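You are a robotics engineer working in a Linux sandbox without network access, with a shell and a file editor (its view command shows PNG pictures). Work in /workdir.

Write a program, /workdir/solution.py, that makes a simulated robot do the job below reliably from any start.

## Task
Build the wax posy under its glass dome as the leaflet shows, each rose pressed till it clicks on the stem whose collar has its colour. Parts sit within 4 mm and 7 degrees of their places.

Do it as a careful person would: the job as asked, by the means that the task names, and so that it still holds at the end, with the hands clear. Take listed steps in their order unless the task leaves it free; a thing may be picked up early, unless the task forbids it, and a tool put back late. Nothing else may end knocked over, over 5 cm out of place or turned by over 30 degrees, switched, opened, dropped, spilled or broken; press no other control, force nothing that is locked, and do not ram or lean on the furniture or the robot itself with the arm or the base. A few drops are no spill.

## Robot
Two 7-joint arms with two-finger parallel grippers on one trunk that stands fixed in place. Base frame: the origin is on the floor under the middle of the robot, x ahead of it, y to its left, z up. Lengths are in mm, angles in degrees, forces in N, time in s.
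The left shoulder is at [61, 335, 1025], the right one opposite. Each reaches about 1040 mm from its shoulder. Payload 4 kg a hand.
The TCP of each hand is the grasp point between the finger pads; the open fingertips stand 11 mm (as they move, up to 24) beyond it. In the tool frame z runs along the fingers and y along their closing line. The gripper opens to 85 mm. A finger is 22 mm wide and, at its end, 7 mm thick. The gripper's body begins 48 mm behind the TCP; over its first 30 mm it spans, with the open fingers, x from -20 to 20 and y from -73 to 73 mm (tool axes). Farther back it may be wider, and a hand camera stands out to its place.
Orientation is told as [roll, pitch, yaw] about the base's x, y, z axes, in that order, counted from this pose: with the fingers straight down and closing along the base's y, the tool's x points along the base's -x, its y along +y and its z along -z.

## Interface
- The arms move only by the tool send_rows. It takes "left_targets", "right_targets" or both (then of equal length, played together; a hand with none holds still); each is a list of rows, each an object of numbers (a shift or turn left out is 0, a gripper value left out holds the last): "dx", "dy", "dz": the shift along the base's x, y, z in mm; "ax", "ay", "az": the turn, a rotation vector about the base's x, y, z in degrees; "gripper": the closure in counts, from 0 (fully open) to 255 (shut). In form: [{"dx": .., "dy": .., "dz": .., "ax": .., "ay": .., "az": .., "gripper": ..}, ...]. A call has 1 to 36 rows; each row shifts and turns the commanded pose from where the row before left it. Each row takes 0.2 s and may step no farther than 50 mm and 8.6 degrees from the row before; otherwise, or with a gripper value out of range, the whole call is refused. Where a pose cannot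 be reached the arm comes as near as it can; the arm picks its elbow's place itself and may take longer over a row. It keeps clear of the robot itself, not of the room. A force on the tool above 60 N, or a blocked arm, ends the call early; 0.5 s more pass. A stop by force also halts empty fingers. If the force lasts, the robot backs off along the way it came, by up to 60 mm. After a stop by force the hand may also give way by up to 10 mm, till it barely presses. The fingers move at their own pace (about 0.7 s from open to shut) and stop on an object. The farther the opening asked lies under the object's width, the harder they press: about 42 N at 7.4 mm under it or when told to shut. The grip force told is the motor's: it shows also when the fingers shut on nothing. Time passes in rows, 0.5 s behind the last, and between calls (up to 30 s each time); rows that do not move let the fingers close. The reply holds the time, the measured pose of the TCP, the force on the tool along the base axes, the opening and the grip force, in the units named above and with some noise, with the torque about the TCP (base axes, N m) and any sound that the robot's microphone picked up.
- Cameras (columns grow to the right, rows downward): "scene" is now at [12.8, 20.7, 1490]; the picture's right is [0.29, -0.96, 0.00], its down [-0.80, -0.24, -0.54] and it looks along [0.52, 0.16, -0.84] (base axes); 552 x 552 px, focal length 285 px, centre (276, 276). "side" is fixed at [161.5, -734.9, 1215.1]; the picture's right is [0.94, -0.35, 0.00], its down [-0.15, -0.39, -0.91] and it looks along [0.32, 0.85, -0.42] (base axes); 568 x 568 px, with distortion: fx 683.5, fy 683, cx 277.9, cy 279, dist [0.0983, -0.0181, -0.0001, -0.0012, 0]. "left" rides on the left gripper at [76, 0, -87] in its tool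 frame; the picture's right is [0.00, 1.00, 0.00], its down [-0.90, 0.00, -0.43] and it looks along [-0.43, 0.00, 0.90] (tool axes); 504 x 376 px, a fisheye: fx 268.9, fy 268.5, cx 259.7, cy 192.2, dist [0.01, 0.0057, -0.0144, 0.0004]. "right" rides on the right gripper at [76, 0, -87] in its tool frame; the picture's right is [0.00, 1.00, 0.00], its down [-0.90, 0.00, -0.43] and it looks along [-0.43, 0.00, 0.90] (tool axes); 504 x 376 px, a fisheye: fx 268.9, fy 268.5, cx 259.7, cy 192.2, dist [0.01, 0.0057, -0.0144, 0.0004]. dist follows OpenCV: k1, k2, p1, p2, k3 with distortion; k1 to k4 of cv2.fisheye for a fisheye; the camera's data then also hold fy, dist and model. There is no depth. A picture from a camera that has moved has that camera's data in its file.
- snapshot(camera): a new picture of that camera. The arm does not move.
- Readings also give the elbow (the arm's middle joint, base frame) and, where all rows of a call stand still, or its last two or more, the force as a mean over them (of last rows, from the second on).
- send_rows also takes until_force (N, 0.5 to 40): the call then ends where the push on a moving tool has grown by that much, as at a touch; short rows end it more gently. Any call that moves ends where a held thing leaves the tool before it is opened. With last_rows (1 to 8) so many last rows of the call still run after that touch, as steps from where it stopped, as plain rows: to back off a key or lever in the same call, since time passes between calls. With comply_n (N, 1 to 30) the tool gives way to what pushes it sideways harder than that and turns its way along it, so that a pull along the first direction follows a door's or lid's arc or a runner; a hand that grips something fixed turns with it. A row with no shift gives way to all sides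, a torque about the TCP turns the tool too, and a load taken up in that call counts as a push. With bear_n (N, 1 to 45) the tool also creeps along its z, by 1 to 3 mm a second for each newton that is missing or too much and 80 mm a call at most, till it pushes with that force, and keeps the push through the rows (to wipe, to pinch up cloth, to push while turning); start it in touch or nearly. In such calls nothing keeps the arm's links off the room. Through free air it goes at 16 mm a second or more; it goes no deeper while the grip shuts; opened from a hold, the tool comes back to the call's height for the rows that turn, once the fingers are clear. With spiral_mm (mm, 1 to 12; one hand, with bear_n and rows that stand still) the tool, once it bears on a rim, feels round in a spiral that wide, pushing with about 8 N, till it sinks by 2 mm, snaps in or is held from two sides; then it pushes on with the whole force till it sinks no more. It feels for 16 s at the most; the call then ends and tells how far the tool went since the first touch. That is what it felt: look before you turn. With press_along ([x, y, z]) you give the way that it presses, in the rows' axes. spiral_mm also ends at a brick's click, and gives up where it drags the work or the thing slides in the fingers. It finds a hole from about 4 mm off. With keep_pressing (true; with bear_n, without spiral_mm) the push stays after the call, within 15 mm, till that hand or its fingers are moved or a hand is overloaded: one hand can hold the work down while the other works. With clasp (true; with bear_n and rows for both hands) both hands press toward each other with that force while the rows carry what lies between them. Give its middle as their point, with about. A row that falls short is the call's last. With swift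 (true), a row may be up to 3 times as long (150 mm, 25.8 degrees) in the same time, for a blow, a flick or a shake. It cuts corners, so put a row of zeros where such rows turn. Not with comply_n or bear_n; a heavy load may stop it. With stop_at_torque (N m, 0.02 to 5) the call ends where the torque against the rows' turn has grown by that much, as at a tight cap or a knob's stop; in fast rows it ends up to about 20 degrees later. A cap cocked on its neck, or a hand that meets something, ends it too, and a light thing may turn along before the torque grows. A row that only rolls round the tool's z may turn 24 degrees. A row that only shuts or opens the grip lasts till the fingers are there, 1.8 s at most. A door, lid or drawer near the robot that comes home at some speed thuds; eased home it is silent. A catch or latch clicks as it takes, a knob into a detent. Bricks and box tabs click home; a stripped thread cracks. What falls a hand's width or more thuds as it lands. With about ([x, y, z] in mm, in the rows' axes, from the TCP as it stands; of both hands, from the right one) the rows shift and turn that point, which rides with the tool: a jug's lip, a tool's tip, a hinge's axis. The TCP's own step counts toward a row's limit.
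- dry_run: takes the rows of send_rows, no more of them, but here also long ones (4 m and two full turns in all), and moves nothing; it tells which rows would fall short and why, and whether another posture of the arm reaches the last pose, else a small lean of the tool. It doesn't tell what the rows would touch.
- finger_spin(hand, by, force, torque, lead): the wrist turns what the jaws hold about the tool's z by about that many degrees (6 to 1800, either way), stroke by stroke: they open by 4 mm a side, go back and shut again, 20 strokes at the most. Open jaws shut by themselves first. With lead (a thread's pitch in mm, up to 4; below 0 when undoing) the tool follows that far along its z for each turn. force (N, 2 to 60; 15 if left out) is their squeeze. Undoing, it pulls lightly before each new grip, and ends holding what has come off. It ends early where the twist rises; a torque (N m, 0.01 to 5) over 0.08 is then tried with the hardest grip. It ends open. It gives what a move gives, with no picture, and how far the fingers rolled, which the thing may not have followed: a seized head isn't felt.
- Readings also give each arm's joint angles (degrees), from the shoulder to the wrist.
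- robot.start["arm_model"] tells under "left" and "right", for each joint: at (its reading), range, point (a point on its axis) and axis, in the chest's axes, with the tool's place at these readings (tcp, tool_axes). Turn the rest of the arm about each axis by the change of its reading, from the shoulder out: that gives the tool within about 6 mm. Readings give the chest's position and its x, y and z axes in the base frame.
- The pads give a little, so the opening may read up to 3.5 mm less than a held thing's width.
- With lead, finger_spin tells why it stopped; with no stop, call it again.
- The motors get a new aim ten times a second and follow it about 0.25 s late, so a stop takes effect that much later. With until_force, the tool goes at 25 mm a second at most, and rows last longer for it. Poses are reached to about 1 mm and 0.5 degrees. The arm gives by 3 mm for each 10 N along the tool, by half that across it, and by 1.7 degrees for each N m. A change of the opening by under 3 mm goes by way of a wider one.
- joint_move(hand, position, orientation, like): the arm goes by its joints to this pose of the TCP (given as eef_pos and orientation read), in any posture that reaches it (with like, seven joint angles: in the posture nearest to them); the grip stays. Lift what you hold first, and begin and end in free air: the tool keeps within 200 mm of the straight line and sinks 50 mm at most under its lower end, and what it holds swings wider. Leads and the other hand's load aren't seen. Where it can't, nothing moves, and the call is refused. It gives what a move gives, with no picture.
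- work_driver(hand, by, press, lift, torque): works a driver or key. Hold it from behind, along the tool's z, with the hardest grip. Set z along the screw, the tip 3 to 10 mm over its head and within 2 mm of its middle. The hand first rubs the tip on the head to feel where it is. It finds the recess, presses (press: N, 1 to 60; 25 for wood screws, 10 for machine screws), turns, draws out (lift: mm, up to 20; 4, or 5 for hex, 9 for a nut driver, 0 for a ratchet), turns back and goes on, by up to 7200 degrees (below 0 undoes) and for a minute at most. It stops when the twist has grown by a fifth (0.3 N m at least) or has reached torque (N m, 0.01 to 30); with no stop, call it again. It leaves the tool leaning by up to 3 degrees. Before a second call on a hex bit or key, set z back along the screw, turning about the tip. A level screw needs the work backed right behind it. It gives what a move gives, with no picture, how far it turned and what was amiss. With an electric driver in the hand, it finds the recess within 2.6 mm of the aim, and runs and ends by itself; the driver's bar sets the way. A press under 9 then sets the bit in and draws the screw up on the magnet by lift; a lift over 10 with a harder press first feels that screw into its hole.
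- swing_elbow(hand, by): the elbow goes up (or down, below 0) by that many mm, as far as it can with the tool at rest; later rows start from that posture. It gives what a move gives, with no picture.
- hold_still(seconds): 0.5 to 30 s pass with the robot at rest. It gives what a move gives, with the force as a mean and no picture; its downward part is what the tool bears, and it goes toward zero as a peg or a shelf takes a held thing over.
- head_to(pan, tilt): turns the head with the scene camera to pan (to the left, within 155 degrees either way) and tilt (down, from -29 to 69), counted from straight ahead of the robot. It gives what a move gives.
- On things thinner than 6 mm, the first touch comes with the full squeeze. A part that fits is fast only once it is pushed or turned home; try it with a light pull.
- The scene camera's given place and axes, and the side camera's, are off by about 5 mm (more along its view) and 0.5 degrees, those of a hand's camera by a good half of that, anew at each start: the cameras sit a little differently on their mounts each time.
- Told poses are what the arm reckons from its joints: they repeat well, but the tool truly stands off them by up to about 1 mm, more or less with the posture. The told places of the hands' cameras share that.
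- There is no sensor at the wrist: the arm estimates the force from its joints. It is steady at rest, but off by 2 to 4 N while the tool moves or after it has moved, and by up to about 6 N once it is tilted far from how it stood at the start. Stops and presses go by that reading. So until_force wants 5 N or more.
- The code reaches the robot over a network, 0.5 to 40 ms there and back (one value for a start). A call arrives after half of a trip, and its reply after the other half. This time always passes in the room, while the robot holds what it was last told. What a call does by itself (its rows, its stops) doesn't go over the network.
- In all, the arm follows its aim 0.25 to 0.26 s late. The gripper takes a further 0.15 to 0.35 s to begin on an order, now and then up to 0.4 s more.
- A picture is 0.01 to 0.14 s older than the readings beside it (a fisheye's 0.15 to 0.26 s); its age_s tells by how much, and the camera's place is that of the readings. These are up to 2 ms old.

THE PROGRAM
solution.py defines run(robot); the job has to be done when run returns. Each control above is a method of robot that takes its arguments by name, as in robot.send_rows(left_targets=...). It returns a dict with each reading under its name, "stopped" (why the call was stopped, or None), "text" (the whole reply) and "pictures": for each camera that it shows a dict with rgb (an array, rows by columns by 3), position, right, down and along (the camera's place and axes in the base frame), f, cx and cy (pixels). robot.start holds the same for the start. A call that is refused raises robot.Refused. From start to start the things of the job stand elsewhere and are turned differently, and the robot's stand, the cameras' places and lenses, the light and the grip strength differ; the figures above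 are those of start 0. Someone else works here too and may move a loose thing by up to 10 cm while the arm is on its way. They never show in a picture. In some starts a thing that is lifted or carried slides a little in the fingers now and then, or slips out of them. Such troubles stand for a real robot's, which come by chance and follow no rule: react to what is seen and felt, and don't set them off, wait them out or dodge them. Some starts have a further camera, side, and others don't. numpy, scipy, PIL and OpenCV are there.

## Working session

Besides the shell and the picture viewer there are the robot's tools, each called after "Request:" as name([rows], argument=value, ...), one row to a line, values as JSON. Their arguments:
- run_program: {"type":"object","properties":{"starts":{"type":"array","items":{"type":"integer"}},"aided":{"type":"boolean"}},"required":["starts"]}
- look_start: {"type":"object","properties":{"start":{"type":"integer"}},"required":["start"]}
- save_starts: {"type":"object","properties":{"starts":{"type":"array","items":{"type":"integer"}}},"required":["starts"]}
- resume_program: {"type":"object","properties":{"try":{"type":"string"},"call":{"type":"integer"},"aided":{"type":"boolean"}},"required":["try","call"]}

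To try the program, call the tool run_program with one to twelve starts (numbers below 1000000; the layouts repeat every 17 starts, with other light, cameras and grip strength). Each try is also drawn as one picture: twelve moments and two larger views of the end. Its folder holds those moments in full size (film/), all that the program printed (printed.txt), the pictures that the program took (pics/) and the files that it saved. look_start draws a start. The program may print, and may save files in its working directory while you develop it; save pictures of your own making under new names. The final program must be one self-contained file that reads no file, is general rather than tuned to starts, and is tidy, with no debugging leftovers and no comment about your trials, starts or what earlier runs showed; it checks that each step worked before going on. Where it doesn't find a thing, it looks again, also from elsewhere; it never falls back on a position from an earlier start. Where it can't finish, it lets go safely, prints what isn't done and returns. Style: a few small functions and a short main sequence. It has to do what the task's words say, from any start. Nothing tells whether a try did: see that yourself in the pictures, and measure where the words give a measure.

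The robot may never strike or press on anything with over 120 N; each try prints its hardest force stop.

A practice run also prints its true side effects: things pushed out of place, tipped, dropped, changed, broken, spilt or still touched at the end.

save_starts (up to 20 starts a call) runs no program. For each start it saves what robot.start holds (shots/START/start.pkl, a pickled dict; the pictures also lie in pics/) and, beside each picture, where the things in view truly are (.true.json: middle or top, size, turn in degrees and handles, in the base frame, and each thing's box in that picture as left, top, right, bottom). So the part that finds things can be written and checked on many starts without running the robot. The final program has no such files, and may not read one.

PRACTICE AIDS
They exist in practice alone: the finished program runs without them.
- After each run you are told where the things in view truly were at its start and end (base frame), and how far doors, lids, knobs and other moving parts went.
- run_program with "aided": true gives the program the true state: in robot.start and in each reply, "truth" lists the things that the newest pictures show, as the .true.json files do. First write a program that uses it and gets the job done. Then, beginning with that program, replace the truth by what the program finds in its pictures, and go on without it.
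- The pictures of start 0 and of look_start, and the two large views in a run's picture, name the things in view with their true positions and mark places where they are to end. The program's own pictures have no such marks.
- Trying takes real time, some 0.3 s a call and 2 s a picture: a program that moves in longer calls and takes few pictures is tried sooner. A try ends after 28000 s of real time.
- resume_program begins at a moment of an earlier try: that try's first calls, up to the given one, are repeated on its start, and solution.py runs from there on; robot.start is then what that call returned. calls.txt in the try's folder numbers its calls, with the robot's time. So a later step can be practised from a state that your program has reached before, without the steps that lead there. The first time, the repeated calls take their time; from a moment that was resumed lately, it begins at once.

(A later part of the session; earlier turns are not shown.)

View /workdir/pics/a.png

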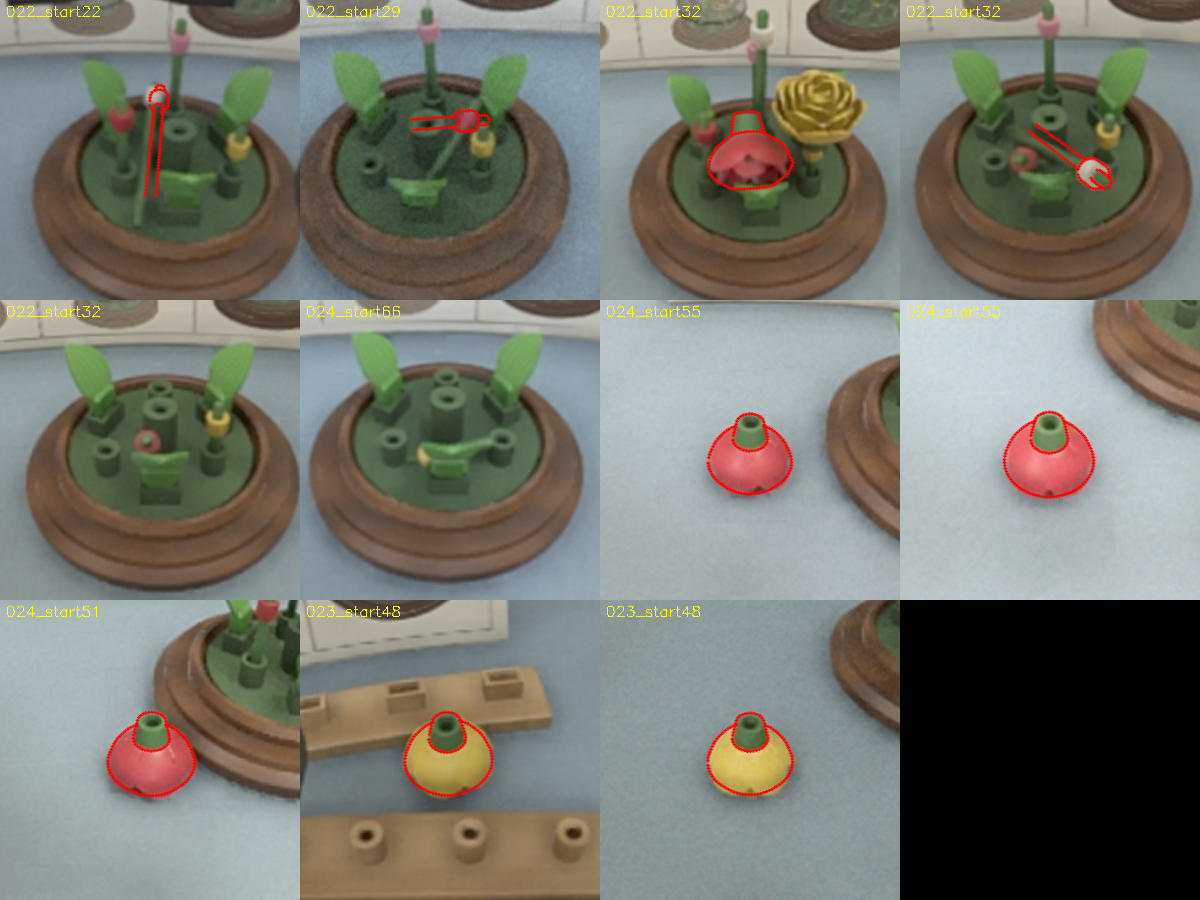

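```bash
cd /workdir; ls; wc -l src/*.py dev/hook.py; cat src/10_geometry.py src/15_shapes.py src/20_vision.py
```

```text
__pycache__
dev
pics
runs
shots
solution.py
src
start0
truth.txt
   96 src/10_geometry.py
   95 src/15_shapes.py
  211 src/20_vision.py
  132 src/30_arm.py
  265 src/40_scene.py
  103 src/45_map.py
  235 src/50_plan.py
  388 src/60_job.py
  105 dev/hook.py
 1630 total
"""Builds the wax posy: holder, leaves, stems, roses and dome, in the leaflet's order.

Lengths are in mm, angles in degrees, poses are 4x4 matrices in the base frame.
"""
from collections import namedtuple
from functools import cache, cached_property
from heapq import merge
from itertools import chain, islice, product, takewhile
from operator import itemgetter

import cv2
import numpy as np
from scipy.spatial.transform import Rotation
from scipy.stats import siegelslopes

# ---------------------------------------------------------------- the kit, as the leaflet shows it

# For each colour: the stem's length and the heading of its socket seen from above (None is the middle one).
STEMS = {'yellow': (42, 240), 'red': (55, 120), 'pink': (68, 0), 'white': (97, None)}
SLOTS = (60, 180, 300)
SOCKET_CIRCLE, SLOT_CIRCLE = 29.1, 32.1
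KIT_RADIUS = 470    # what lies farther from the base belongs to other work
WAX = {'yellow': 'yellow', 'red': 'rosy', 'pink': 'rosy', 'white': 'white'}

# ---------------------------------------------------------------- geometry

UP = np.array([0., 0., 1.])
FINGERS_DOWN = np.diag([-1., 1., -1.])


def rot(x=0., y=0., z=0.):
    return cv2.Rodrigues(np.radians([x, y, z]))[0]


def rotvec(R):
    return Rotation.from_matrix(R).as_rotvec(degrees=True)


def pose(R=np.eye(3), p=(0, 0, 0)):
    T = np.eye(4)
    T[:3, :3], T[:3, 3] = R, p
    return T


def inverse(T):
    return pose(T[:3, :3].T, -T[:3, :3].T @ T[:3, 3])


def moved(T, shift):
    return pose(T[:3, :3], T[:3, 3] + shift)


def apply(T, points):
    return np.asarray(points, float) @ T[:3, :3].T + T[:3, 3]


def apart(a, b):
    """The distance as seen from above."""
    return np.linalg.norm((a - b)[..., :2], axis=-1)


def unit(v):
    return v / (np.linalg.norm(v, axis=-1, keepdims=True) + 1e-12)


def angle(a, b):
    return np.degrees(np.arccos(np.clip(unit(a) @ unit(b), -1, 1)))


def heading(v):
    return np.degrees(np.arctan2(v[1], v[0]))


def toward(degrees):
    return np.array([np.cos(np.radians(degrees)), np.sin(np.radians(degrees)), 0.])


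def wrap(degrees, period=360):
    return (degrees + period / 2) % period - period / 2


def swing(a, b):
    """The shortest rotation that takes direction a to direction b."""
    axis = np.cross(a, b)
    return rot(*(unit(axis) if np.linalg.norm(axis) > 1e-9 else np.array([1., 0, 0])) * angle(a, b))


def hand_turn(yaw, pitch=0.):
    """Orientation of a hand; a positive pitch leans it away from its camera."""
    return rot(z=yaw) @ rot(y=pitch) @ FINGERS_DOWN


def best_first(matches):
    return sorted(matches, key=lambda match: -match[0])


# ---------------------------------------------------------------- shapes
# A shape is a list of convex pieces. A part's origin is the middle of its foot and z is its upright axis.

Piece = namedtuple('Piece', 'colour corners rough', defaults=[1])


def box(x, y, z):
    return np.array([(a, b, c) for a in x for b in y for c in z], float)


def lathe(*profile, count=48):
    """Points on circles given as (radius, height)."""
    circle = np.array([toward(a) for a in np.linspace(0, 360, count, endpoint=False)])
    return np.vstack([radius * circle + z * UP for radius, z in profile])


def mirrored(points, axis):
    return points * (1 - 2 * np.eye(3)[axis])


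def fingertip(opening):
    return np.sqrt(57.5 ** 2 - (opening / 2 - 5.6) ** 2) - 33


def finger_boxes(opening):
    """Lower and upper corners, in the tool's frame, of boxes that hold the fingers, their links and the palm."""
    y, z = opening / 2, fingertip(opening)
    one = np.array([[(-11, y, z - 38), (11, y + 7, z)], [(-8, y + 7, z - 38), (8, y + 14, z - 6)],
                    [(-19.5, y + 2, z - 66), (19.5, y + 32, z - 33)],
                    [(-19.5, min(y, 12), -100), (19.5, 60 + 0.15 * opening, z - 50)]])
    return np.vstack([one, np.sort(mirrored(one, 1), axis=1), [[(-20, -38, -100), (20, 38, -46)]]])


PAD_EDGE = np.array([(11, 0, z) for z in np.linspace(-37.7, -10, 6)] + [(0, 0, 0)]
                    + [(5.6, 0, -5.4) + 5.4 * toward(a)[[0, 2, 1]] for a in range(0, 91, 15)])
PAD_FACE = np.vstack([PAD_EDGE, mirrored(PAD_EDGE, 0)])


def pad_shape(view):
    """The dark rubber and the light edge of both finger pads."""
    at = np.array([0, view.opening / 2 + 0.15, fingertip(view.opening)])
    one = [Piece('rubber', np.vstack([PAD_FACE, PAD_FACE + [0, 1.35, 0]]) + at),
           Piece('steel', box([11], [1.35, 6.6], [-37.7, -18]) + at)]
    return one + [Piece(piece.colour, mirrored(piece.corners, 1)) for piece in one]


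def holder_shape(seated):
    shape = [Piece('green', lathe((46, 5 * seated), (46, 5), count=72)),
             Piece('green', lathe((8, 5), (8, 32), count=24)), Piece('hole', lathe((2.6, 29.9), count=24))]
    for turn in (0, 120, 240):
        socket, slot = SOCKET_CIRCLE * toward(turn), pose(rot(z=turn + 60), SLOT_CIRCLE * toward(turn + 60))
        shape += [Piece('green', lathe((6.3, 5), (6.3, 19.2), count=24) + socket),
                  Piece('hole', lathe((2.6, 17.9), count=24) + socket),
                  Piece('green', apply(slot, box([-5.9, 5.9], [-9.5, 9.5], [5, 16.7]))),
                  Piece('hole', apply(slot, box([-3.5, 3.5], [-7.4, 7.4], [17])))]
    return shape


def leaf_shape():
    """The blade bends toward +y."""
    edge = np.array([(8.4, -0.6, 22), (10.1, -0.3, 26), (11.5, 1.1, 30), (11.8, 2.9, 34), (10.9, 5.2, 38),
                     (8.7, 7.9, 41.5), (5.5, 11.2, 44.5), (0, 14.9, 47.4)])
    rib = edge * [0, 1, 1] - edge[:, :1] * [0, 0.25, 0]
    return [Piece('green', box([-6, 6], [-2.1, 2.1], [0, 13])),
            Piece('green', box([-7.6, 7.6], [-2.7, 2.7], [12.7, 22.3])),
            Piece('green', np.vstack([edge, mirrored(edge, 0), rib]))]


def stem_shape(colour, length, sunk=0):
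    shape = [Piece('shaft', lathe((1.8, 0), *((2.4, z) for z in np.linspace(1, length - 17, 6)), count=16)),
             Piece(WAX[colour], lathe((2.4, -18.8), (4.9, -14.8), (4.9, -8), count=24) + length * UP),
             Piece('shaft', lathe((2.4, length - 8), (2.4, length - 1), (1.8, length), count=16))]
    return shape + [Piece('cover', lathe((7, 0), (7, sunk), count=16))] * (sunk > 0)


def rose_shape(colour):
    return [Piece('green', lathe((6, 0), (7.9, 10), count=24)),
            Piece(WAX[colour], lathe((7.9, 10), (15.5, 15.5), (17.9, 19.5), (19.8, 25), (17.1, 29.5), (10.5, 34)), 3)]


def rest_shape(width, length, upright, places):
    return [Piece('wood', box([-width / 2, width / 2], [-length / 2, length / 2], [7, 10])),
            *(Piece('cover', upright + [x, y, 0]) for x, y in places)]


REST_SHAPES = [rest_shape(109, 109, lathe((2, 18), count=6), [(x, y) for x in (-35, 35) for y in (-35, 35)]),
               rest_shape(38, 159, lathe((6.3, 24), count=12), [(0, y) for y in (-60, -20, 20, 60)]),
               rest_shape(38, 139, box([-6, 6], [-9.5, 9.5], [21]), [(0, y) for y in (-48, 0, 48)])]
BASE_SHAPE = [Piece('walnut', lathe((71.7, 2.2), (71.7, 9), (63.5, 18), (52, 27), count=96))]
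DOME_SHAPE = [Piece('yellow', lathe((10.7, 171), (10.7, 181.5), (8.5, 183.5), count=24)),
              Piece('yellow', lathe((11.9, 159), (6, 162), count=24)),
              Piece('gilt', lathe((58.7, 1), (58.7, 6), count=72)), Piece('within gilt', lathe((54.5, 3.5), count=72)),
              Piece('glass', lathe((58, 0), (58, 125), (45, 148), (20, 160), count=36))]


# ---------------------------------------------------------------- pictures

# Lower and upper limits of hue, saturation and brightness, from log ratios to the table's colour.
COLOURS = {
    'table': ((-180, 0, -0.9), (180, 0.1, 0.5)),
    'white': ((-75, 0.11, -0.6), (-20, 0.36, 1)),
    'green': ((-150, 0.2, -2.4), (-88, 3, 1)),
    'shaft': ((-150, 0.25, -2.4), (-68, 3, 0.1)),
    'leaf': ((-130, 0.52, -0.8), (-95, 3, 1)),
    'vivid': ((-135, 0.55, -2.4), (-90, 3, 1)),
    'yellow': ((-87, 0.68, -1.6), (-61, 4, 1)),
    'wood': ((-64, 0.38, -0.6), (-46, 0.8, 1)),
    'walnut': ((-50, 0.26, -2.2), (-20, 1.2, -0.2)),
    'pink': ((-14, 0.3, -2), (25, 0.9, 1)),
    'red': ((-15, 0.85, -3), (15, 4, 0)),
    'rosy': ((-17, 0.3, -3), (25, 4, 1)),
    'deep rosy': ((-17, 0.74, -3), (25, 4, 1)),
    'cover': ((0, 9, 0), (0, 9, 0)),
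}
# Edges that are told by how red, green and blue change from the inside to the outside.
CONTRASTS = {'hole': (.6, .6, .6), 'rubber': (.6, .6, .6), 'steel': (-.6, -.6, -.6), 'shaft': (.8, .2, .5),
             'gilt': (-.5, -.5, 1), 'within gilt': (.5, .5, -1)}


def table_colour(rgb):
    """The table is the bluest bright surface in view."""
    bright = rgb[rgb[..., 1] > 60]
    blueness = bright[:, 2] / (bright[:, 0] + 1)
    return np.median(bright[blueness > np.percentile(blueness, 90)], axis=0)


class View:
    """A picture of a hand's camera, with the hand's pose and a mask for each colour."""

    def __init__(self, arm, picture):
        self.arm, self.hand, self.opening = arm, arm.pose, arm.opening
        axes = Rotation.from_matrix(np.c_[picture['right'], picture['down'], picture['along']]).as_matrix()
        self.told = inverse(self.hand) @ pose(axes, picture['position'])
        self.focal = np.array([picture['f'], picture['fy']])
        self.centre = np.array([picture['cx'], picture['cy']])
        self.bend = np.r_[picture['dist'][::-1], 1]
        self.rgb = picture['rgb'].astype(np.float32)
        smooth = cv2.GaussianBlur(self.rgb, (0, 0), 0.8) + 4
        if arm.table_colour is None:
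            arm.table_colour = table_colour(smooth)
        log = np.log(smooth / arm.table_colour).astype(np.float32)
        red, blue = log[..., 0] - log[..., 1], log[..., 2] - log[..., 1]
        tones = np.dstack([np.degrees(np.arctan2(blue, red)), np.hypot(red, blue), log[..., 1]])
        self.masks = {name: cv2.inRange(tones, *np.float64(limits)) // 255 for name, limits in COLOURS.items()}
        self.masks['ridge'] = np.uint8(cv2.morphologyEx(log[..., 1], cv2.MORPH_TOPHAT, np.ones((11, 11))) > 0.2)
        height, width = self.rgb.shape[:2]
        coarse = np.dstack(np.meshgrid(np.arange(2, width, 4), np.arange(2, height, 4)))
        self.free = cv2.resize(np.uint8(self.sees(self.eye[:3, 3] + 500 * self.rays(coarse))), (width, height))

    @property
    def eye(self):
        return self.hand @ self.arm.mount @ self.told

    def pixels(self, points):
        local = apply(inverse(self.eye), points)
        side = np.linalg.norm(local[..., :2], axis=-1, keepdims=True) + 1e-9
        off = np.arctan2(side, local[..., 2:])
        return self.centre + self.focal * local[..., :2] / side * off * np.polyval(self.bend, np.minimum(off, 1.3) ** 2)

    def rays(self, pixels):
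        flat = (np.asarray(pixels, float) - self.centre) / self.focal
        off = bent = np.linalg.norm(flat, axis=-1, keepdims=True) + 1e-9
        for _ in range(4):
            off = bent / np.polyval(self.bend, off ** 2)
        return np.concatenate([flat / bent * np.sin(off), np.cos(off)], -1) @ self.eye[:3, :3].T

    def at_height(self, pixels, z):
        rays = self.rays(pixels)
        return self.eye[:3, 3] + rays * (z - self.eye[2, 3]) / np.minimum(rays[..., 2:], -1e-3)

    def sees(self, points):
        """Which points lie in the picture and not behind the gripper."""
        pixels = self.pixels(points)
        free = (pixels > 4).all(-1) & (pixels < np.array(self.rgb.shape[1::-1]) - 5).all(-1)
        free &= np.linalg.norm((pixels - self.centre) / self.focal, axis=-1) < 1
        start = (self.arm.mount @ self.told)[:3, 3]
        way = apply(inverse(self.hand), points) - start + 1e-9
        for low, high in finger_boxes(self.opening):
            a, b = (low - start) / way, (high - start) / way
            enters = np.minimum(a, b).max(-1)
            free &= (enters > np.maximum(a, b).min(-1)) | (enters > 0.985)
        return free

    def discount(self, corners, dull):
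        """Keeps the green of a thing from being taken for another's; on a dull one, bright green still counts."""
        area = cv2.fillConvexPoly(np.zeros_like(self.free), cv2.convexHull(np.int32(self.pixels(corners))), 1)
        elsewhere = 1 - cv2.dilate(area, np.ones((5, 5)))
        self.masks['green'] &= elsewhere | dull * self.masks['vivid']
        self.masks['shaft'] &= elsewhere | dull * (self.masks['vivid'] | self.masks['ridge'])

    def sample(self, image, pixels):
        flat = pixels.reshape(-1, pixels.shape[-2], 2).astype(np.float32)
        values = cv2.remap(np.float32(image), flat, None, cv2.INTER_LINEAR, borderMode=cv2.BORDER_REPLICATE)
        return values.reshape(pixels.shape[:-1] + image.shape[2:])


# ---------------------------------------------------------------- fitting shapes to pictures

def outline(view, shape, T):
    """For each piece of a shape, the points on its outline that are in sight, and their normals in the picture."""
    hulls = []
    for piece in shape:
        pixels = view.pixels(apply(T, piece.corners))
        order = cv2.convexHull(pixels.astype(np.float32), returnPoints=False)[:, 0]
        order = np.r_[order, order[0]]
        sides = np.diff(pixels[order], axis=0)
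        hulls.append((piece, piece.corners[order], pixels[order], sides, unit(sides[:, ::-1] * [1, -1])))
    eye = apply(inverse(T), view.eye[:3, 3])
    for piece, corners, _, sides, normals in hulls:
        ends = np.r_[0, np.cumsum(np.linalg.norm(sides, axis=1))]
        steps = np.arange(0, ends[-1], max(1.5, ends[-1] / 160))[1:]
        points = np.stack([np.interp(steps, ends, corners[:, k]) for k in range(3)], -1)
        normals = normals[np.searchsorted(ends, steps) - 1]
        outside = view.pixels(apply(T, points)) + 1.2 * normals
        keep = view.sees(apply(T, points)) | (piece.colour in ('rubber', 'steel'))
        for other, _, pixels, _, faces in hulls:
            if other is not piece and other.colour in COLOURS and piece.colour in COLOURS:
                before = np.linalg.norm(points - eye, axis=1) < np.linalg.norm(other.corners.mean(0) - eye) - 3
                beside = (outside @ faces.T - (pixels[:-1] * faces).sum(1)).max(1) > 0
                keep &= beside | before & (other.colour != piece.colour)
        if keep.any() and piece.colour not in ('cover', 'glass'):
            yield piece, points[keep], normals[keep]


def find_edges(view, colour, pixels, normals, reach):
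    """How far out along each normal the picture shows the edge, and how clearly."""
    steps = np.arange(-reach - 3, reach + 3.1, 0.5)
    lines = pixels[:, None] + steps[:, None] * normals[:, None]
    profile = view.sample(view.rgb, lines)
    change = (profile[:, 2:] + profile[:, 1:-1] - profile[:, :-2] - np.roll(profile, 1, 1)[:, :-2])[:, 1:]
    change, steps = change[:, 2:-2], steps[4:-3] - 0.25
    if colour in CONTRASTS:
        slope, gate = np.maximum(0, change @ CONTRASTS[colour]), 1
    else:
        inside = view.sample(view.masks[colour], lines)
        slope = np.linalg.norm(change, axis=2)
        gate = (inside[:, :-7] + inside[:, 1:-6]) * (2 - inside[:, 6:-1] - inside[:, 7:]) / 4
    strength = gate * slope / (slope + 25)
    peaks = (slope >= np.roll(slope, 1, 1)) & (slope > np.roll(slope, -1, 1))
    score = strength * peaks * np.exp(-0.5 * (steps / reach) ** 2)
    rows, best = np.arange(len(pixels)), score[:, 1:-1].argmax(1) + 1
    before, top, after = (slope[rows, best + k] for k in (-1, 0, 1))
    offset = steps[best] + 0.25 * np.clip((after - before) / (2 * top - before - after + 1e-6), -1, 1)
    return offset, np.where(score[rows, best] > 0.12, strength[rows, best], 0)


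def fit(shape, guess, views, spread, axes=None, reach=8, in_hand=False):
    """The pose near the guess at which a shape's outline lies on the edges in the pictures.

    The spread tells how far the guess may be off along and about the given axes, or else its own. With in_hand,
    poses count from the tool. Returns the pose and the share of the outline that was found.
    """
    def nudged(change):
        return axes @ pose(rot(*change[3:]), change[:3]) @ local

    axes, local = (guess, np.eye(4)) if axes is None else (axes, inverse(axes) @ guess)
    change, spread = np.zeros(6), np.asarray(spread, float) + 1e-4
    for reach in (reach, reach, (reach + 2) / 2, 3, 2, 2):
        T, slopes, offsets, weights = nudged(change), [np.zeros((0, 6))], [[]], [[]]
        for view in views:
            frame = view.hand if in_hand else np.eye(4)
            for piece, points, normals in outline(view, shape(view) if callable(shape) else shape, frame @ T):
                pixels = view.pixels(apply(frame @ T, points))
                offset, weight = find_edges(view, piece.colour, pixels, normals, round(reach) + piece.rough - 1)
                shifted = view.pixels([apply(frame @ nudged(change + d), points) for d in 0.01 * np.eye(6)])
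                slopes.append(100 * ((shifted - pixels) * normals).sum(-1).T / piece.rough)
                offsets.append(offset / piece.rough)
                weights.append(weight)
        slopes, offsets, weights = map(np.concatenate, (slopes, offsets, weights))
        step = np.zeros(6)
        for tolerance in np.geomspace(reach, max(0.5, reach / 5), 6):
            trust = weights / (1 + ((offsets - slopes @ step) / tolerance) ** 2) ** 2
            step = np.linalg.solve(slopes.T * trust @ slopes + np.diag(spread ** -2),
                                   slopes.T @ (trust * offsets) - change / spread ** 2)
        change += step
    found = (weights > 0) & (abs(offsets - slopes @ step) < 1)
    return nudged(change), found.sum() / max(len(found), 20)


def overlap(shape, T, views):
    """How well a shape, painted into the pictures, matches their colours: from 0 to 1."""
    pieces = [(piece.colour, apply(T, piece.corners)) for piece in shape if piece.colour in COLOURS]
    colours, scores = sorted({colour for colour, _ in pieces} - {'cover'}) + ['cover'], []
    for view in views:
        pieces.sort(key=lambda piece: -np.linalg.norm(piece[1].mean(0) - view.eye[:3, 3]))
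        hulls = [cv2.convexHull(view.pixels(corners).round().astype(np.int32)) for _, corners in pieces]
        painted = np.zeros(view.rgb.shape[:2], np.uint8)
        for (colour, _), hull in zip(pieces, hulls):
            cv2.fillConvexPoly(painted, hull, colours.index(colour) + 1)
        x, y, w, h = cv2.boundingRect(np.vstack(hulls))
        window = np.s_[max(y - 6, 0):max(y + h + 6, 0), max(x - 6, 0):max(x + w + 6, 0)]
        painted, free = painted[window], view.free[window] > 0
        if painted[free].any():
            near = (cv2.dilate(painted, np.ones((11, 11))) > 0) & free & (painted != len(colours))
            wanted = np.array([painted[near] == i for i in range(1, len(colours))])
            shown = np.array([view.masks[colour][window][near] > 0 for colour in colours[:-1]])
            scores.append((wanted & shown).any(0).sum() / max(1, (wanted | shown).any(0).sum()))
    return np.mean(scores) if scores else 0.


def calibrate(arm, views):
    """Corrects the camera's told place on the hand by where it sees the finger pads."""
    guesses = [pose(p=shift) for shift in ((0, 0, 0), (3, 0, 3), (-3, 0, -3), (0, 3, 0), (0, -3, 0))]
    fits = [fit(pad_shape, guess, views[:2], [3, 3, 3, .3, .3, .3], in_hand=True) for guess in guesses]
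    arm.mount = inverse(max(fits, key=lambda found: found[1])[0]) @ arm.mount
    arm.mount = inverse(fit(pad_shape, np.eye(4), views, [1, 1, 1, .3, .3, .3], reach=3, in_hand=True)[0]) @ arm.mount
```

```bash
cd /workdir; cat src/30_arm.py src/40_scene.py
```

```text
# ---------------------------------------------------------------- arms

class Mishap(Exception):
    """A step did not go as planned."""


class Arm:
    """One arm. A hand's course is [x, y, z, yaw, lean x, lean y], with the yaw unwrapped as the wrist turns."""

    def __init__(self, robot, side):
        self.robot, self.side = robot, side
        self.sign = 1 if side == 'left' else -1
        self.shoulder = np.array([61., 335. * self.sign, 1025.])
        self.parking = pose(hand_turn(90 * self.sign), [390, 550 * self.sign, 1000])
        self.mount, self.table_colour = np.eye(4), None
        self.part, self.hold, self.held_at = None, None, 0
        self.read(robot.start)

    def read(self, reply):
        turn = Rotation.from_euler('xyz', reply[self.side + '_orientation'], degrees=True).as_matrix()
        self.pose = pose(turn @ FINGERS_DOWN, reply[self.side + '_eef_pos'])
        self.opening = reply[self.side + '_opening']
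        self.joints, self.elbow = reply[self.side + '_joint angles'], reply[self.side + '_elbow']
        if self.part and self.part.clicks and 'snap' in str(reply.get('heard')):
            self.part.clicked = True

    def call(self, control, **arguments):
        try:
            reply = control(**arguments)
        except self.robot.Refused as refusal:
            raise Mishap(f'a move was refused: {refusal}') from refusal
        self.read(reply)
        return reply

    def holds(self):
        return self.part is not None and self.opening > max(2, self.held_at - 5)

    def span(self, T):
        """From the shoulder to the wrist."""
        return T[:3, 3] - 310 * T[:3, 2] - self.shoulder

    def top_elbow(self, T):
        way, length = unit(self.span(T)), np.linalg.norm(self.span(T))
        along = (421 ** 2 - 314 ** 2 + length ** 2) / (2 * length)
        return self.shoulder + along * way + np.sqrt(max(0, 421 ** 2 - along ** 2)) * unit(UP - way[2] * way)

    def strain(self, T):
        """How near a pose brings the arm to its limits, to flipping a joint or to the other arm; over 1 is too near."""
        span, upper_arm = self.span(T), self.top_elbow(T) - self.shoulder
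        roll = self.course(T)[3] - heading(span) - 180 * self.sign
        least_bend = angle(span, T[:3, 2]) - angle(span, span - upper_arm)
        across = -min(self.sign * T[1, 3], self.sign * (self.shoulder + span)[1])
        other_shoulder = np.linalg.norm(span + [0, 2 * self.shoulder[1], 0])
        return max(abs(np.linalg.norm(span) - 488) / 215, abs(roll) / 165, angle(span - upper_arm, T[:3, 2]) / 116,
                   1.2 - least_bend / 60, 1.2 - upper_arm[:2] @ unit(span[:2]) / 200,
                   across / 200 - 0.6, 2 - other_shoulder / 150)

    def course(self, T, near=None):
        lean = swing(UP, -T[:3, 2])
        yaw = heading((lean.T @ T[:3, :3] @ FINGERS_DOWN)[:, 0])
        near = heading(self.span(T)) + 180 * self.sign if near is None else near
        return np.r_[T[:3, 3], near + wrap(yaw - near), rotvec(lean)[:2]]

    def path(self, start, targets, step, turn, least=1):
        """Poses on straight lines through the targets, turning the way that the wrist allows."""
        roll = self.joints[6] / 2 if start is self.pose else 0
        here, poses = self.course(start, heading(self.span(start)) + (180 - roll) * self.sign), []
        for target in targets:
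            there = self.course(target, here[3] if abs(wrap(self.course(target)[3] - here[3])) < 10 else None)
            count = np.ceil(max(least, np.linalg.norm((there - here)[:3]) / step, np.linalg.norm((there - here)[3:]) / turn))
            poses += [pose(rot(*c[4:]) @ rot(z=c[3]) @ FINGERS_DOWN, c[:3]) for c in np.linspace(here, there, int(count) + 1)[1:]]
            here = there
        return poses

    def rows(self, poses):
        changes = [np.r_[b[:3, 3] - a[:3, 3], rotvec(b[:3, :3] @ a[:3, :3].T)] for a, b in zip([self.pose] + poses, poses)]
        return [dict(zip(('dx', 'dy', 'dz', 'ax', 'ay', 'az'), map(float, change))) for change in changes]

    def reaches(self, targets):
        try:
            reply = self.robot.dry_run(**{self.side + '_targets': self.rows(self.path(self.pose, targets, 300, 40))})
        except self.robot.Refused:
            return False
        return 'every row is in reach' in reply['text']

    def send(self, rows):
        for i in range(0, len(rows), 36):
            reply = self.call(self.robot.send_rows, **{self.side + '_targets': rows[i:i + 36]})
            if reply['stopped']:
                raise Mishap(f'the {self.side} arm was stopped: {reply["stopped"]}')
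            if self.part and not self.holds():
                raise Mishap(f'the {self.part.name} is no longer held')

    def touch(self, target):
        """Goes gently to a pose close by, unless something is in the way; returns how far it stays from it."""
        rows = self.rows(self.path(self.pose, [target], 15, 3))
        self.call(self.robot.send_rows, **{self.side + '_targets': rows[:36]}, until_force=12)
        return np.linalg.norm((self.pose - target)[:3, 3])

    def go(self, *targets, step=40):
        for target in targets:
            self.send(self.rows(self.path(self.pose, [target], step, step / 5)))
            if np.linalg.norm(self.pose[:3, 3] - target[:3, 3]) > 9 or np.linalg.norm(rotvec(self.pose[:3, :3].T @ target[:3, :3])) > 4:
                raise Mishap(f'the {self.side} arm fell short')

    def grip(self, opening):
        self.send([{'gripper': float(np.clip(255 * (1 - opening / 85), 0, 255))}])

    def rise(self, height):
        self.send(self.rows(self.path(self.pose, [moved(self.pose, max(0, height) * UP)], 20, 5)))

    def unwind(self):
        """If the wrist or the shoulder has flipped over, goes by the joints to the parking place."""
        _, shoulder, upper_arm, _, forearm, wrist, _ = self.joints
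        if min(shoulder + 5, wrist, 120 - abs(upper_arm), 140 - abs(forearm)) < 0:
            self.rise(1010 - self.pose[2, 3])
            try:
                self.call(self.robot.joint_move, hand=self.side, position=list(self.parking[:3, 3]),
                          orientation=[0, 0, 90 * self.sign], like=[-28, 14, 0, 101, 0, 65, 118])
            except Mishap:
                print(f'The {self.side} arm goes on in an awkward posture.')

    def raise_elbow(self):
        sag = self.top_elbow(self.pose)[2] - self.elbow[2]
        if sag > 40:
            self.call(self.robot.swing_elbow, hand=self.side, by=float(sag))

    def look(self):
        self.send([{}] * 2)
        return View(self, self.robot.snapshot(camera=self.side)['pictures'][self.side])


# ---------------------------------------------------------------- the parts, and finding them

class Part:
    """A piece of the kit. It is found by the patch of its colour that lies round its mark, and held at its grip."""
    rests = [(0, 0)]                # tilts in which it comes to rest, each with the height of what it rests on
    turns = [0]                     # headings to try while it stands upright
    odd_rests = []                  # further ways of lying, to try when it is looked at closely
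    spins = range(0, 360, 15)       # turns about its axis that change nothing
    leans = (20, 28, 12, 36, 44)    # angles of the hand to its axis, the best first
    pinches = (0,)                  # how far along its axis from the grip it may also be pinched
    bite = 6                        # how far from the fingertips it is held
    depth, leeway = 9, 9            # how far it goes into its seat, and by what angle it may seem to be off there
    clicks = False                  # whether it is pressed on till it clicks
    probes = ((0, 0, 0), (0, 0, 0), (2, 0, 0), (-2, 0, 0), (0, 2, 0), (0, -2, 0), (3.5, 0, 0), (-3.5, 0, 0))
    least, sure = 0.6, 0.84         # the scores from which it counts as found, and as needing no closer look
    hovers = (90, 45)               # heights over its seat from which to measure first the hold and then the seat
    slack = (2.5, .7, 2.5, 1.5, 4, 2)   # how far it may shift and turn in the fingers, in the tool's axes

    def __init__(self, name, shape, colour, mark, radius, grip=None, width=0):
        self.name, self.shape, self.colour, self.radius, self.width = name, shape, colour, radius, width
        self.mark, self.grip, self.wax = np.array(mark, float), np.array(grip or mark, float), WAX.get(colour, colour)
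        self.corners = np.vstack([piece.corners for piece in shape if piece.colour != 'cover'])
        self.held_shape = self.seated_shape = self.bulk = shape
        self.pose, self.support, self.done, self.doubtful, self.clicked = None, None, False, False, False
        self.score, self.merit, self.failures, self.missed_at, self.laid_at = 0, 0, [], [], []

    def forget(self):
        self.pose, self.merit = None, 0

    def placed(self, R, spot, floor):
        """The pose in which the part, turned by R, touches a floor of that height with its mark over the spot."""
        return pose(R, np.r_[spot[:2] - (R @ self.mark)[:2], floor - (self.corners @ R[2]).min()])

    def resting(self, tilt, turn, spot, floor):
        return self.placed(rot(z=turn) @ rot(x=-tilt), spot, floor)

    @cached_property
    def lyings(self):
        return [(tilt, pose(rot(x=-tilt) @ rot(z=spin))) for tilt, floor in self.rests if not floor for spin in self.spins]

    def seats(self):
        return [seat @ pose(rot(z=spin)) for seat in self.places() for spin in self.spins]

    def is_seated(self):
        return any(np.linalg.norm(apply(self.pose - seat, self.mark)) < 5
                   and np.linalg.norm(rotvec((inverse(seat) @ self.pose)[:3, :3])) < self.leeway for seat in self.seats())

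    def has_its_colour(self, T, views):
        return True

    def refresh(self, views):
        """Measures the part anew where it stands; tells whether it is still there."""
        T, share = fit(self.seated_shape, self.pose, views, self.play)
        if share > 0.3 and abs(T[2, 3] - self.pose[2, 3]) < 4:
            self.pose = T
        return self.pose is T


class Base(Part):
    play = (4, 4, 2, 0.1, 0.1, 0)

    def __init__(self):
        super().__init__('base', BASE_SHAPE, 'walnut', (0, 0, 18), 68)


class Holder(Part):
    turns, spins, leans = range(0, 120, 20), (0, 120, 240), (0, 12, 20, -12, 28)
    odd_rests, hovers, leeway = [(0, 10), (0, 27)], (60, 35), 5
    play = (4, 4, 2, 0.3, 0.3, 3)

    def __init__(self, base):
        super().__init__('holder', holder_shape(False), 'green', (0, 0, 8), 46, (0, 0, 27), 16)
        self.support, self.seated_shape = base, holder_shape(True)

    def places(self):
        return [pose(p=self.support.pose[:3, 3] + 18 * UP)]

    def place(self, circle, direction):
        """The floor of the socket that lies in this direction from the middle."""
        turn = wrap(heading(self.pose[:3, 0]), 120) + direction
        return pose(rot(z=turn - 90), self.pose[:3, 3] + circle * toward(turn) + 6 * UP)


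class Leaf(Part):
    rests = [(73, 0), (73, 10), (-115, 0), (-115, 10)]
    odd_rests = list(product((55, 73, 90, -80, -110), (2, 8, 14, 22, 32)))
    turns, spins, leans, depth = range(0, 360, 20), (0,), (28, 36, 20, 44, 14, 56), 11
    pinches, slack, play = (0, -8, -17, 5, -26), (2.5, .7, 2.5, 4.5, 4, 6), (1, 1, 1.5, 4, 3, 4)
    probes = ((0, 0, 0), (0, 0, 0), (0, 0, 4), (0, 0, -4), (1.5, 0, 0), (-1.5, 0, 0), (0, 1.5, 0), (0, -1.5, 0))

    def __init__(self, holder, leaves):
        super().__init__('leaf', leaf_shape(), 'leaf', (0, 3, 33), 10, (0, 3, 34), 22.8)
        self.support, self.leaves = holder, leaves

    def places(self):
        slots = [self.support.place(SLOT_CIRCLE, direction) for direction in SLOTS]
        filled = [leaf.pose[:3, 3] for leaf in self.leaves if leaf.done]
        return [slot for slot in slots if all(np.linalg.norm(slot[:3, 3] - foot) > 20 for foot in filled)]


class Stem(Part):
    rests = [(0, 10), (87, 0), (87, 10)]
    odd_rests = list(product((50, 70, 90, 110), (2, 10, 22, 32)))
    least, sure = 0.38, 0.5
    slack, play = (.8, .7, 2.5, 1.5, 4, 2), (0.7, 0.7, 1, 3, 3, 0)

    def __init__(self, holder, colour):
        self.length, self.direction = STEMS[colour]
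        super().__init__(colour + ' stem', stem_shape(colour, self.length, 12), WAX[colour], (0, 0, self.length - 12),
                         4.5, width=9.6)
        self.depth, self.pinches = 26 if self.direction is None else 13, range(0, 8 - self.length, -10)
        self.support, self.hovers = holder, (min(150, 2.2 * self.length), self.depth + 30)
        self.held_shape, self.seated_shape = stem_shape(colour, self.length), stem_shape(colour, self.length, self.depth)
        self.bulk = self.shape + [Piece('cover', lathe((5.5, self.length), count=12))]

    def places(self):
        return [self.support.place(0, 0) if self.direction is None else self.support.place(SOCKET_CIRCLE, self.direction)]

    def has_its_colour(self, T, views):
        """Red and pink collars differ only in how deep their colour is."""
        return (presence(self, T, views, 'deep rosy') > 0.3 * presence(self, T, views)) == self.name.startswith('red')

    def refresh(self, views):
        holder_seen = self.support.refresh(views)
        self.pose = pose(self.pose[:3, :3], self.places()[0][:3, 3])
        seen = super().refresh(views) and presence(self, self.pose, views) > 0.3
        if not seen:
            self.pose = self.places()[0]
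        return seen or holder_seen


class Rose(Part):
    rests = list(product((0, 60, -180), (0, 10)))
    odd_rests = list(product((30, 60, 100, 140, 180), (2, 12, 22, 32)))
    bite, depth, hovers, clicks = 10, 8, (60, 36), True
    play = (2, 2, 1.5, 2, 2, 0)

    def __init__(self, stem, colour):
        super().__init__(colour + ' rose', rose_shape(colour), colour, (0, 0, 23), 18, (0, 0, 25), 38)
        self.support = stem

    def places(self):
        return [pose(p=apply(self.support.pose, self.support.length * UP) - self.depth * UP)]


class Dome(Part):
    leans, bite, hovers = (0, 12, 20, -12, 28), 11, (150, 22)
    play = (3, 3, 3, 1, 1, 0)

    def __init__(self, base):
        super().__init__('dome', DOME_SHAPE, 'yellow', (0, 0, 174), 11, (0, 0, 176), 22)
        self.support = base

    def places(self):
        return [pose(p=self.support.pose[:3, 3] + 17.5 * UP)]


def presence(part, T, views, colour=None):
    """How much of the patch round a part's mark shows this colour, or else its own."""
    mark, shares = apply(T, part.mark), []
    for view in views:
        size = part.radius * view.focal[0] / np.linalg.norm(mark - view.eye[:3, 3])
        pixels = view.pixels(mark) + size * lathe((0.5, 0), (0.85, 0), count=16)[:, :2]
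        shares += list(view.sample(view.masks[colour or part.colour], pixels)[view.sample(view.free, pixels) > 0.9])
    return np.mean(shares) if shares else 0.


def patches(part, views, heights, allowed):
    """Places, the likeliest first, at which all views show a patch of the part's colour and size."""
    spots = []
    for view in views:
        mask = cv2.morphologyEx(view.masks[part.colour], cv2.MORPH_CLOSE, np.ones((3, 3)))
        depth = cv2.GaussianBlur(cv2.distanceTransform(mask, cv2.DIST_L2, 5), (0, 0), 1.5)
        peaks = np.argwhere((depth == cv2.dilate(depth, np.ones((7, 7)))) & (depth * view.free > 0.07 * part.radius))
        spots += [view.at_height(peaks[:, ::-1], z) for z in heights]
    spots = np.vstack(spots)
    spots, best = spots[allowed(spots)][:30000], []
    if not len(spots):
        return best
    votes, voters = 0, 0.5
    for view in views:
        pixels = view.pixels(spots)
        size = part.radius * view.focal[0] / np.linalg.norm(spots - view.eye[:3, 3], axis=1)
        inner, outer = (view.sample(view.masks[part.colour], pixels[:, None] + size[:, None, None] * ring[:, :2]).mean(1)
                        for ring in (lathe((0.3, 0), (0.7, 0), count=8), lathe((1.6, 0), count=16)))
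        free = view.sample(view.free, pixels)
        votes, voters = votes + free * (inner - outer), voters + free
    score = votes / voters
    while score.max() > min(0.35, 0.017 * part.radius) and len(best) < 10:
        best.append(spots[score.argmax()])
        score[apart(spots, best[-1]) < max(part.radius, 12)] = 0
    return best


Match = namedtuple('Match', 'score pose usual')
Ground = namedtuple('Ground', 'height relief')


def settle(part, guess, views, ground, usual=True):
    """Fits a part that lies about: at the height and tilt of the guess or, unless it lies as usual, in any way."""
    mark, upright = apply(guess, part.mark), guess[2, 2] > 0.99
    turn = 0 if upright and len(part.turns) == 1 else 10
    reach = min(12, 2600 / min(np.linalg.norm(view.eye[:3, 3] - mark) for view in views))
    spread = [4, 4, 0, 0, 0, turn] if usual else [4, 4, 3, 6, 6, turn]
    T, share = fit(part.shape, guess, views, spread, pose(p=mark), reach)
    corners = apply(T, part.corners)
    afloat, sunk = (corners[:, 2] - ground.relief[cells(corners)]).min(), ground.height - corners[:, 2].min()
    likely = 0.03 * usual + 0.03 * upright - 0.02 * np.clip(max(afloat, sunk) - 5, 0, 15)
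    return Match(0.6 * overlap(part.shape, T, views) + 0.4 * share + likely, T, usual)


def improve(part, match, views, ground):
    """Tries a part that lies in an odd way rolled and tipped in all ways, for as long as that helps."""
    middle = part.corners.mean(0)
    for _ in range(3):
        centre, across = apply(match.pose, middle), unit(np.cross(match.pose[:3, 2] + [1e-3, 0, 0], UP))
        turns = [rot(*tip * across) @ match.pose[:3, :3] @ rot(z=roll) for tip in (0, -20, 20, -40, 40)
                 for roll in range(0, 360, 30 * len(part.spins))]
        guesses = [pose(R, centre - R @ middle + up * UP) for R in turns for up in (0, -5, 5)]
        guesses = best_first((overlap(part.shape, T, views), T) for T in guesses)[:8]
        better = best_first(settle(part, T, views, ground, False) for _, T in guesses)[0]
        if better.score < match.score + 0.01:
            break
        match = better
    return match


def telling(views, spot):
    """Up to four views that show the spot from close by and from different sides."""
    ways = {view: view.eye[:3, 3] - spot for view in views if view.sees(spot[None])[0]}
    chosen = sorted(ways, key=lambda view: np.linalg.norm(ways[view]))[:1]
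    while len(chosen) < min(4, len(ways)):
        chosen.append(max(ways, key=lambda view: min(angle(ways[view], ways[other]) for other in chosen)
                          / np.linalg.norm(ways[view]) ** 3))
    return chosen


def recognise(part, views, ground, allowed, rests):
    """What may be the part in these views, lying in one of these ways or nearly so; the best match first."""
    heights = [apply(part.resting(tilt, 0, UP, ground.height + floor), part.mark)[2] for tilt, floor in rests]
    found = []
    for spot in patches(part, views, heights, allowed):
        near, guesses = telling(views, spot), []
        for (tilt, floor), height in zip(rests, heights):
            if abs(height - spot[2]) < 13 and near:
                centre = near[0].at_height(near[0].pixels(spot), height)
                turns = range(0, 360, 20) if tilt % 180 else part.turns
                poses = [part.resting(tilt, turn, centre, ground.height + floor) for turn in turns]
                scores = np.array([overlap(part.shape, T, near) for T in poses])
                peaks = (scores >= np.roll(scores, 1)) & (scores >= np.roll(scores, -1)) | (tilt == 0)
                guesses += [Match(scores[i], poses[i], (tilt, floor) in part.rests) for i in np.flatnonzero(peaks)]
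        guesses = best_first(guesses)[:max(6, len(rests) // 2)]
        if guesses and guesses[0].score > max([0.1] + [0.45 * score for score, *_ in found]):
            matches = best_first(settle(part, guess.pose, near, ground) for guess in guesses if guess.usual)
            matches += [settle(part, match.pose, near, ground) for match in matches[:1]]
            if not matches or matches[-1].score < 0.9:
                matches += [settle(part, guess.pose, near, ground, False) for guess in guesses]
            found += [(match.score, match, near) for match in best_first(matches)[:1]
                      if part.has_its_colour(match.pose, near)]
    found = best_first(found)
    if found and found[0][0] < part.sure and len(rests) > len(part.rests):
        return best_first(improve(part, match, near, ground) for _, match, near in found[:2])
    return [match for _, match, _ in found]
```

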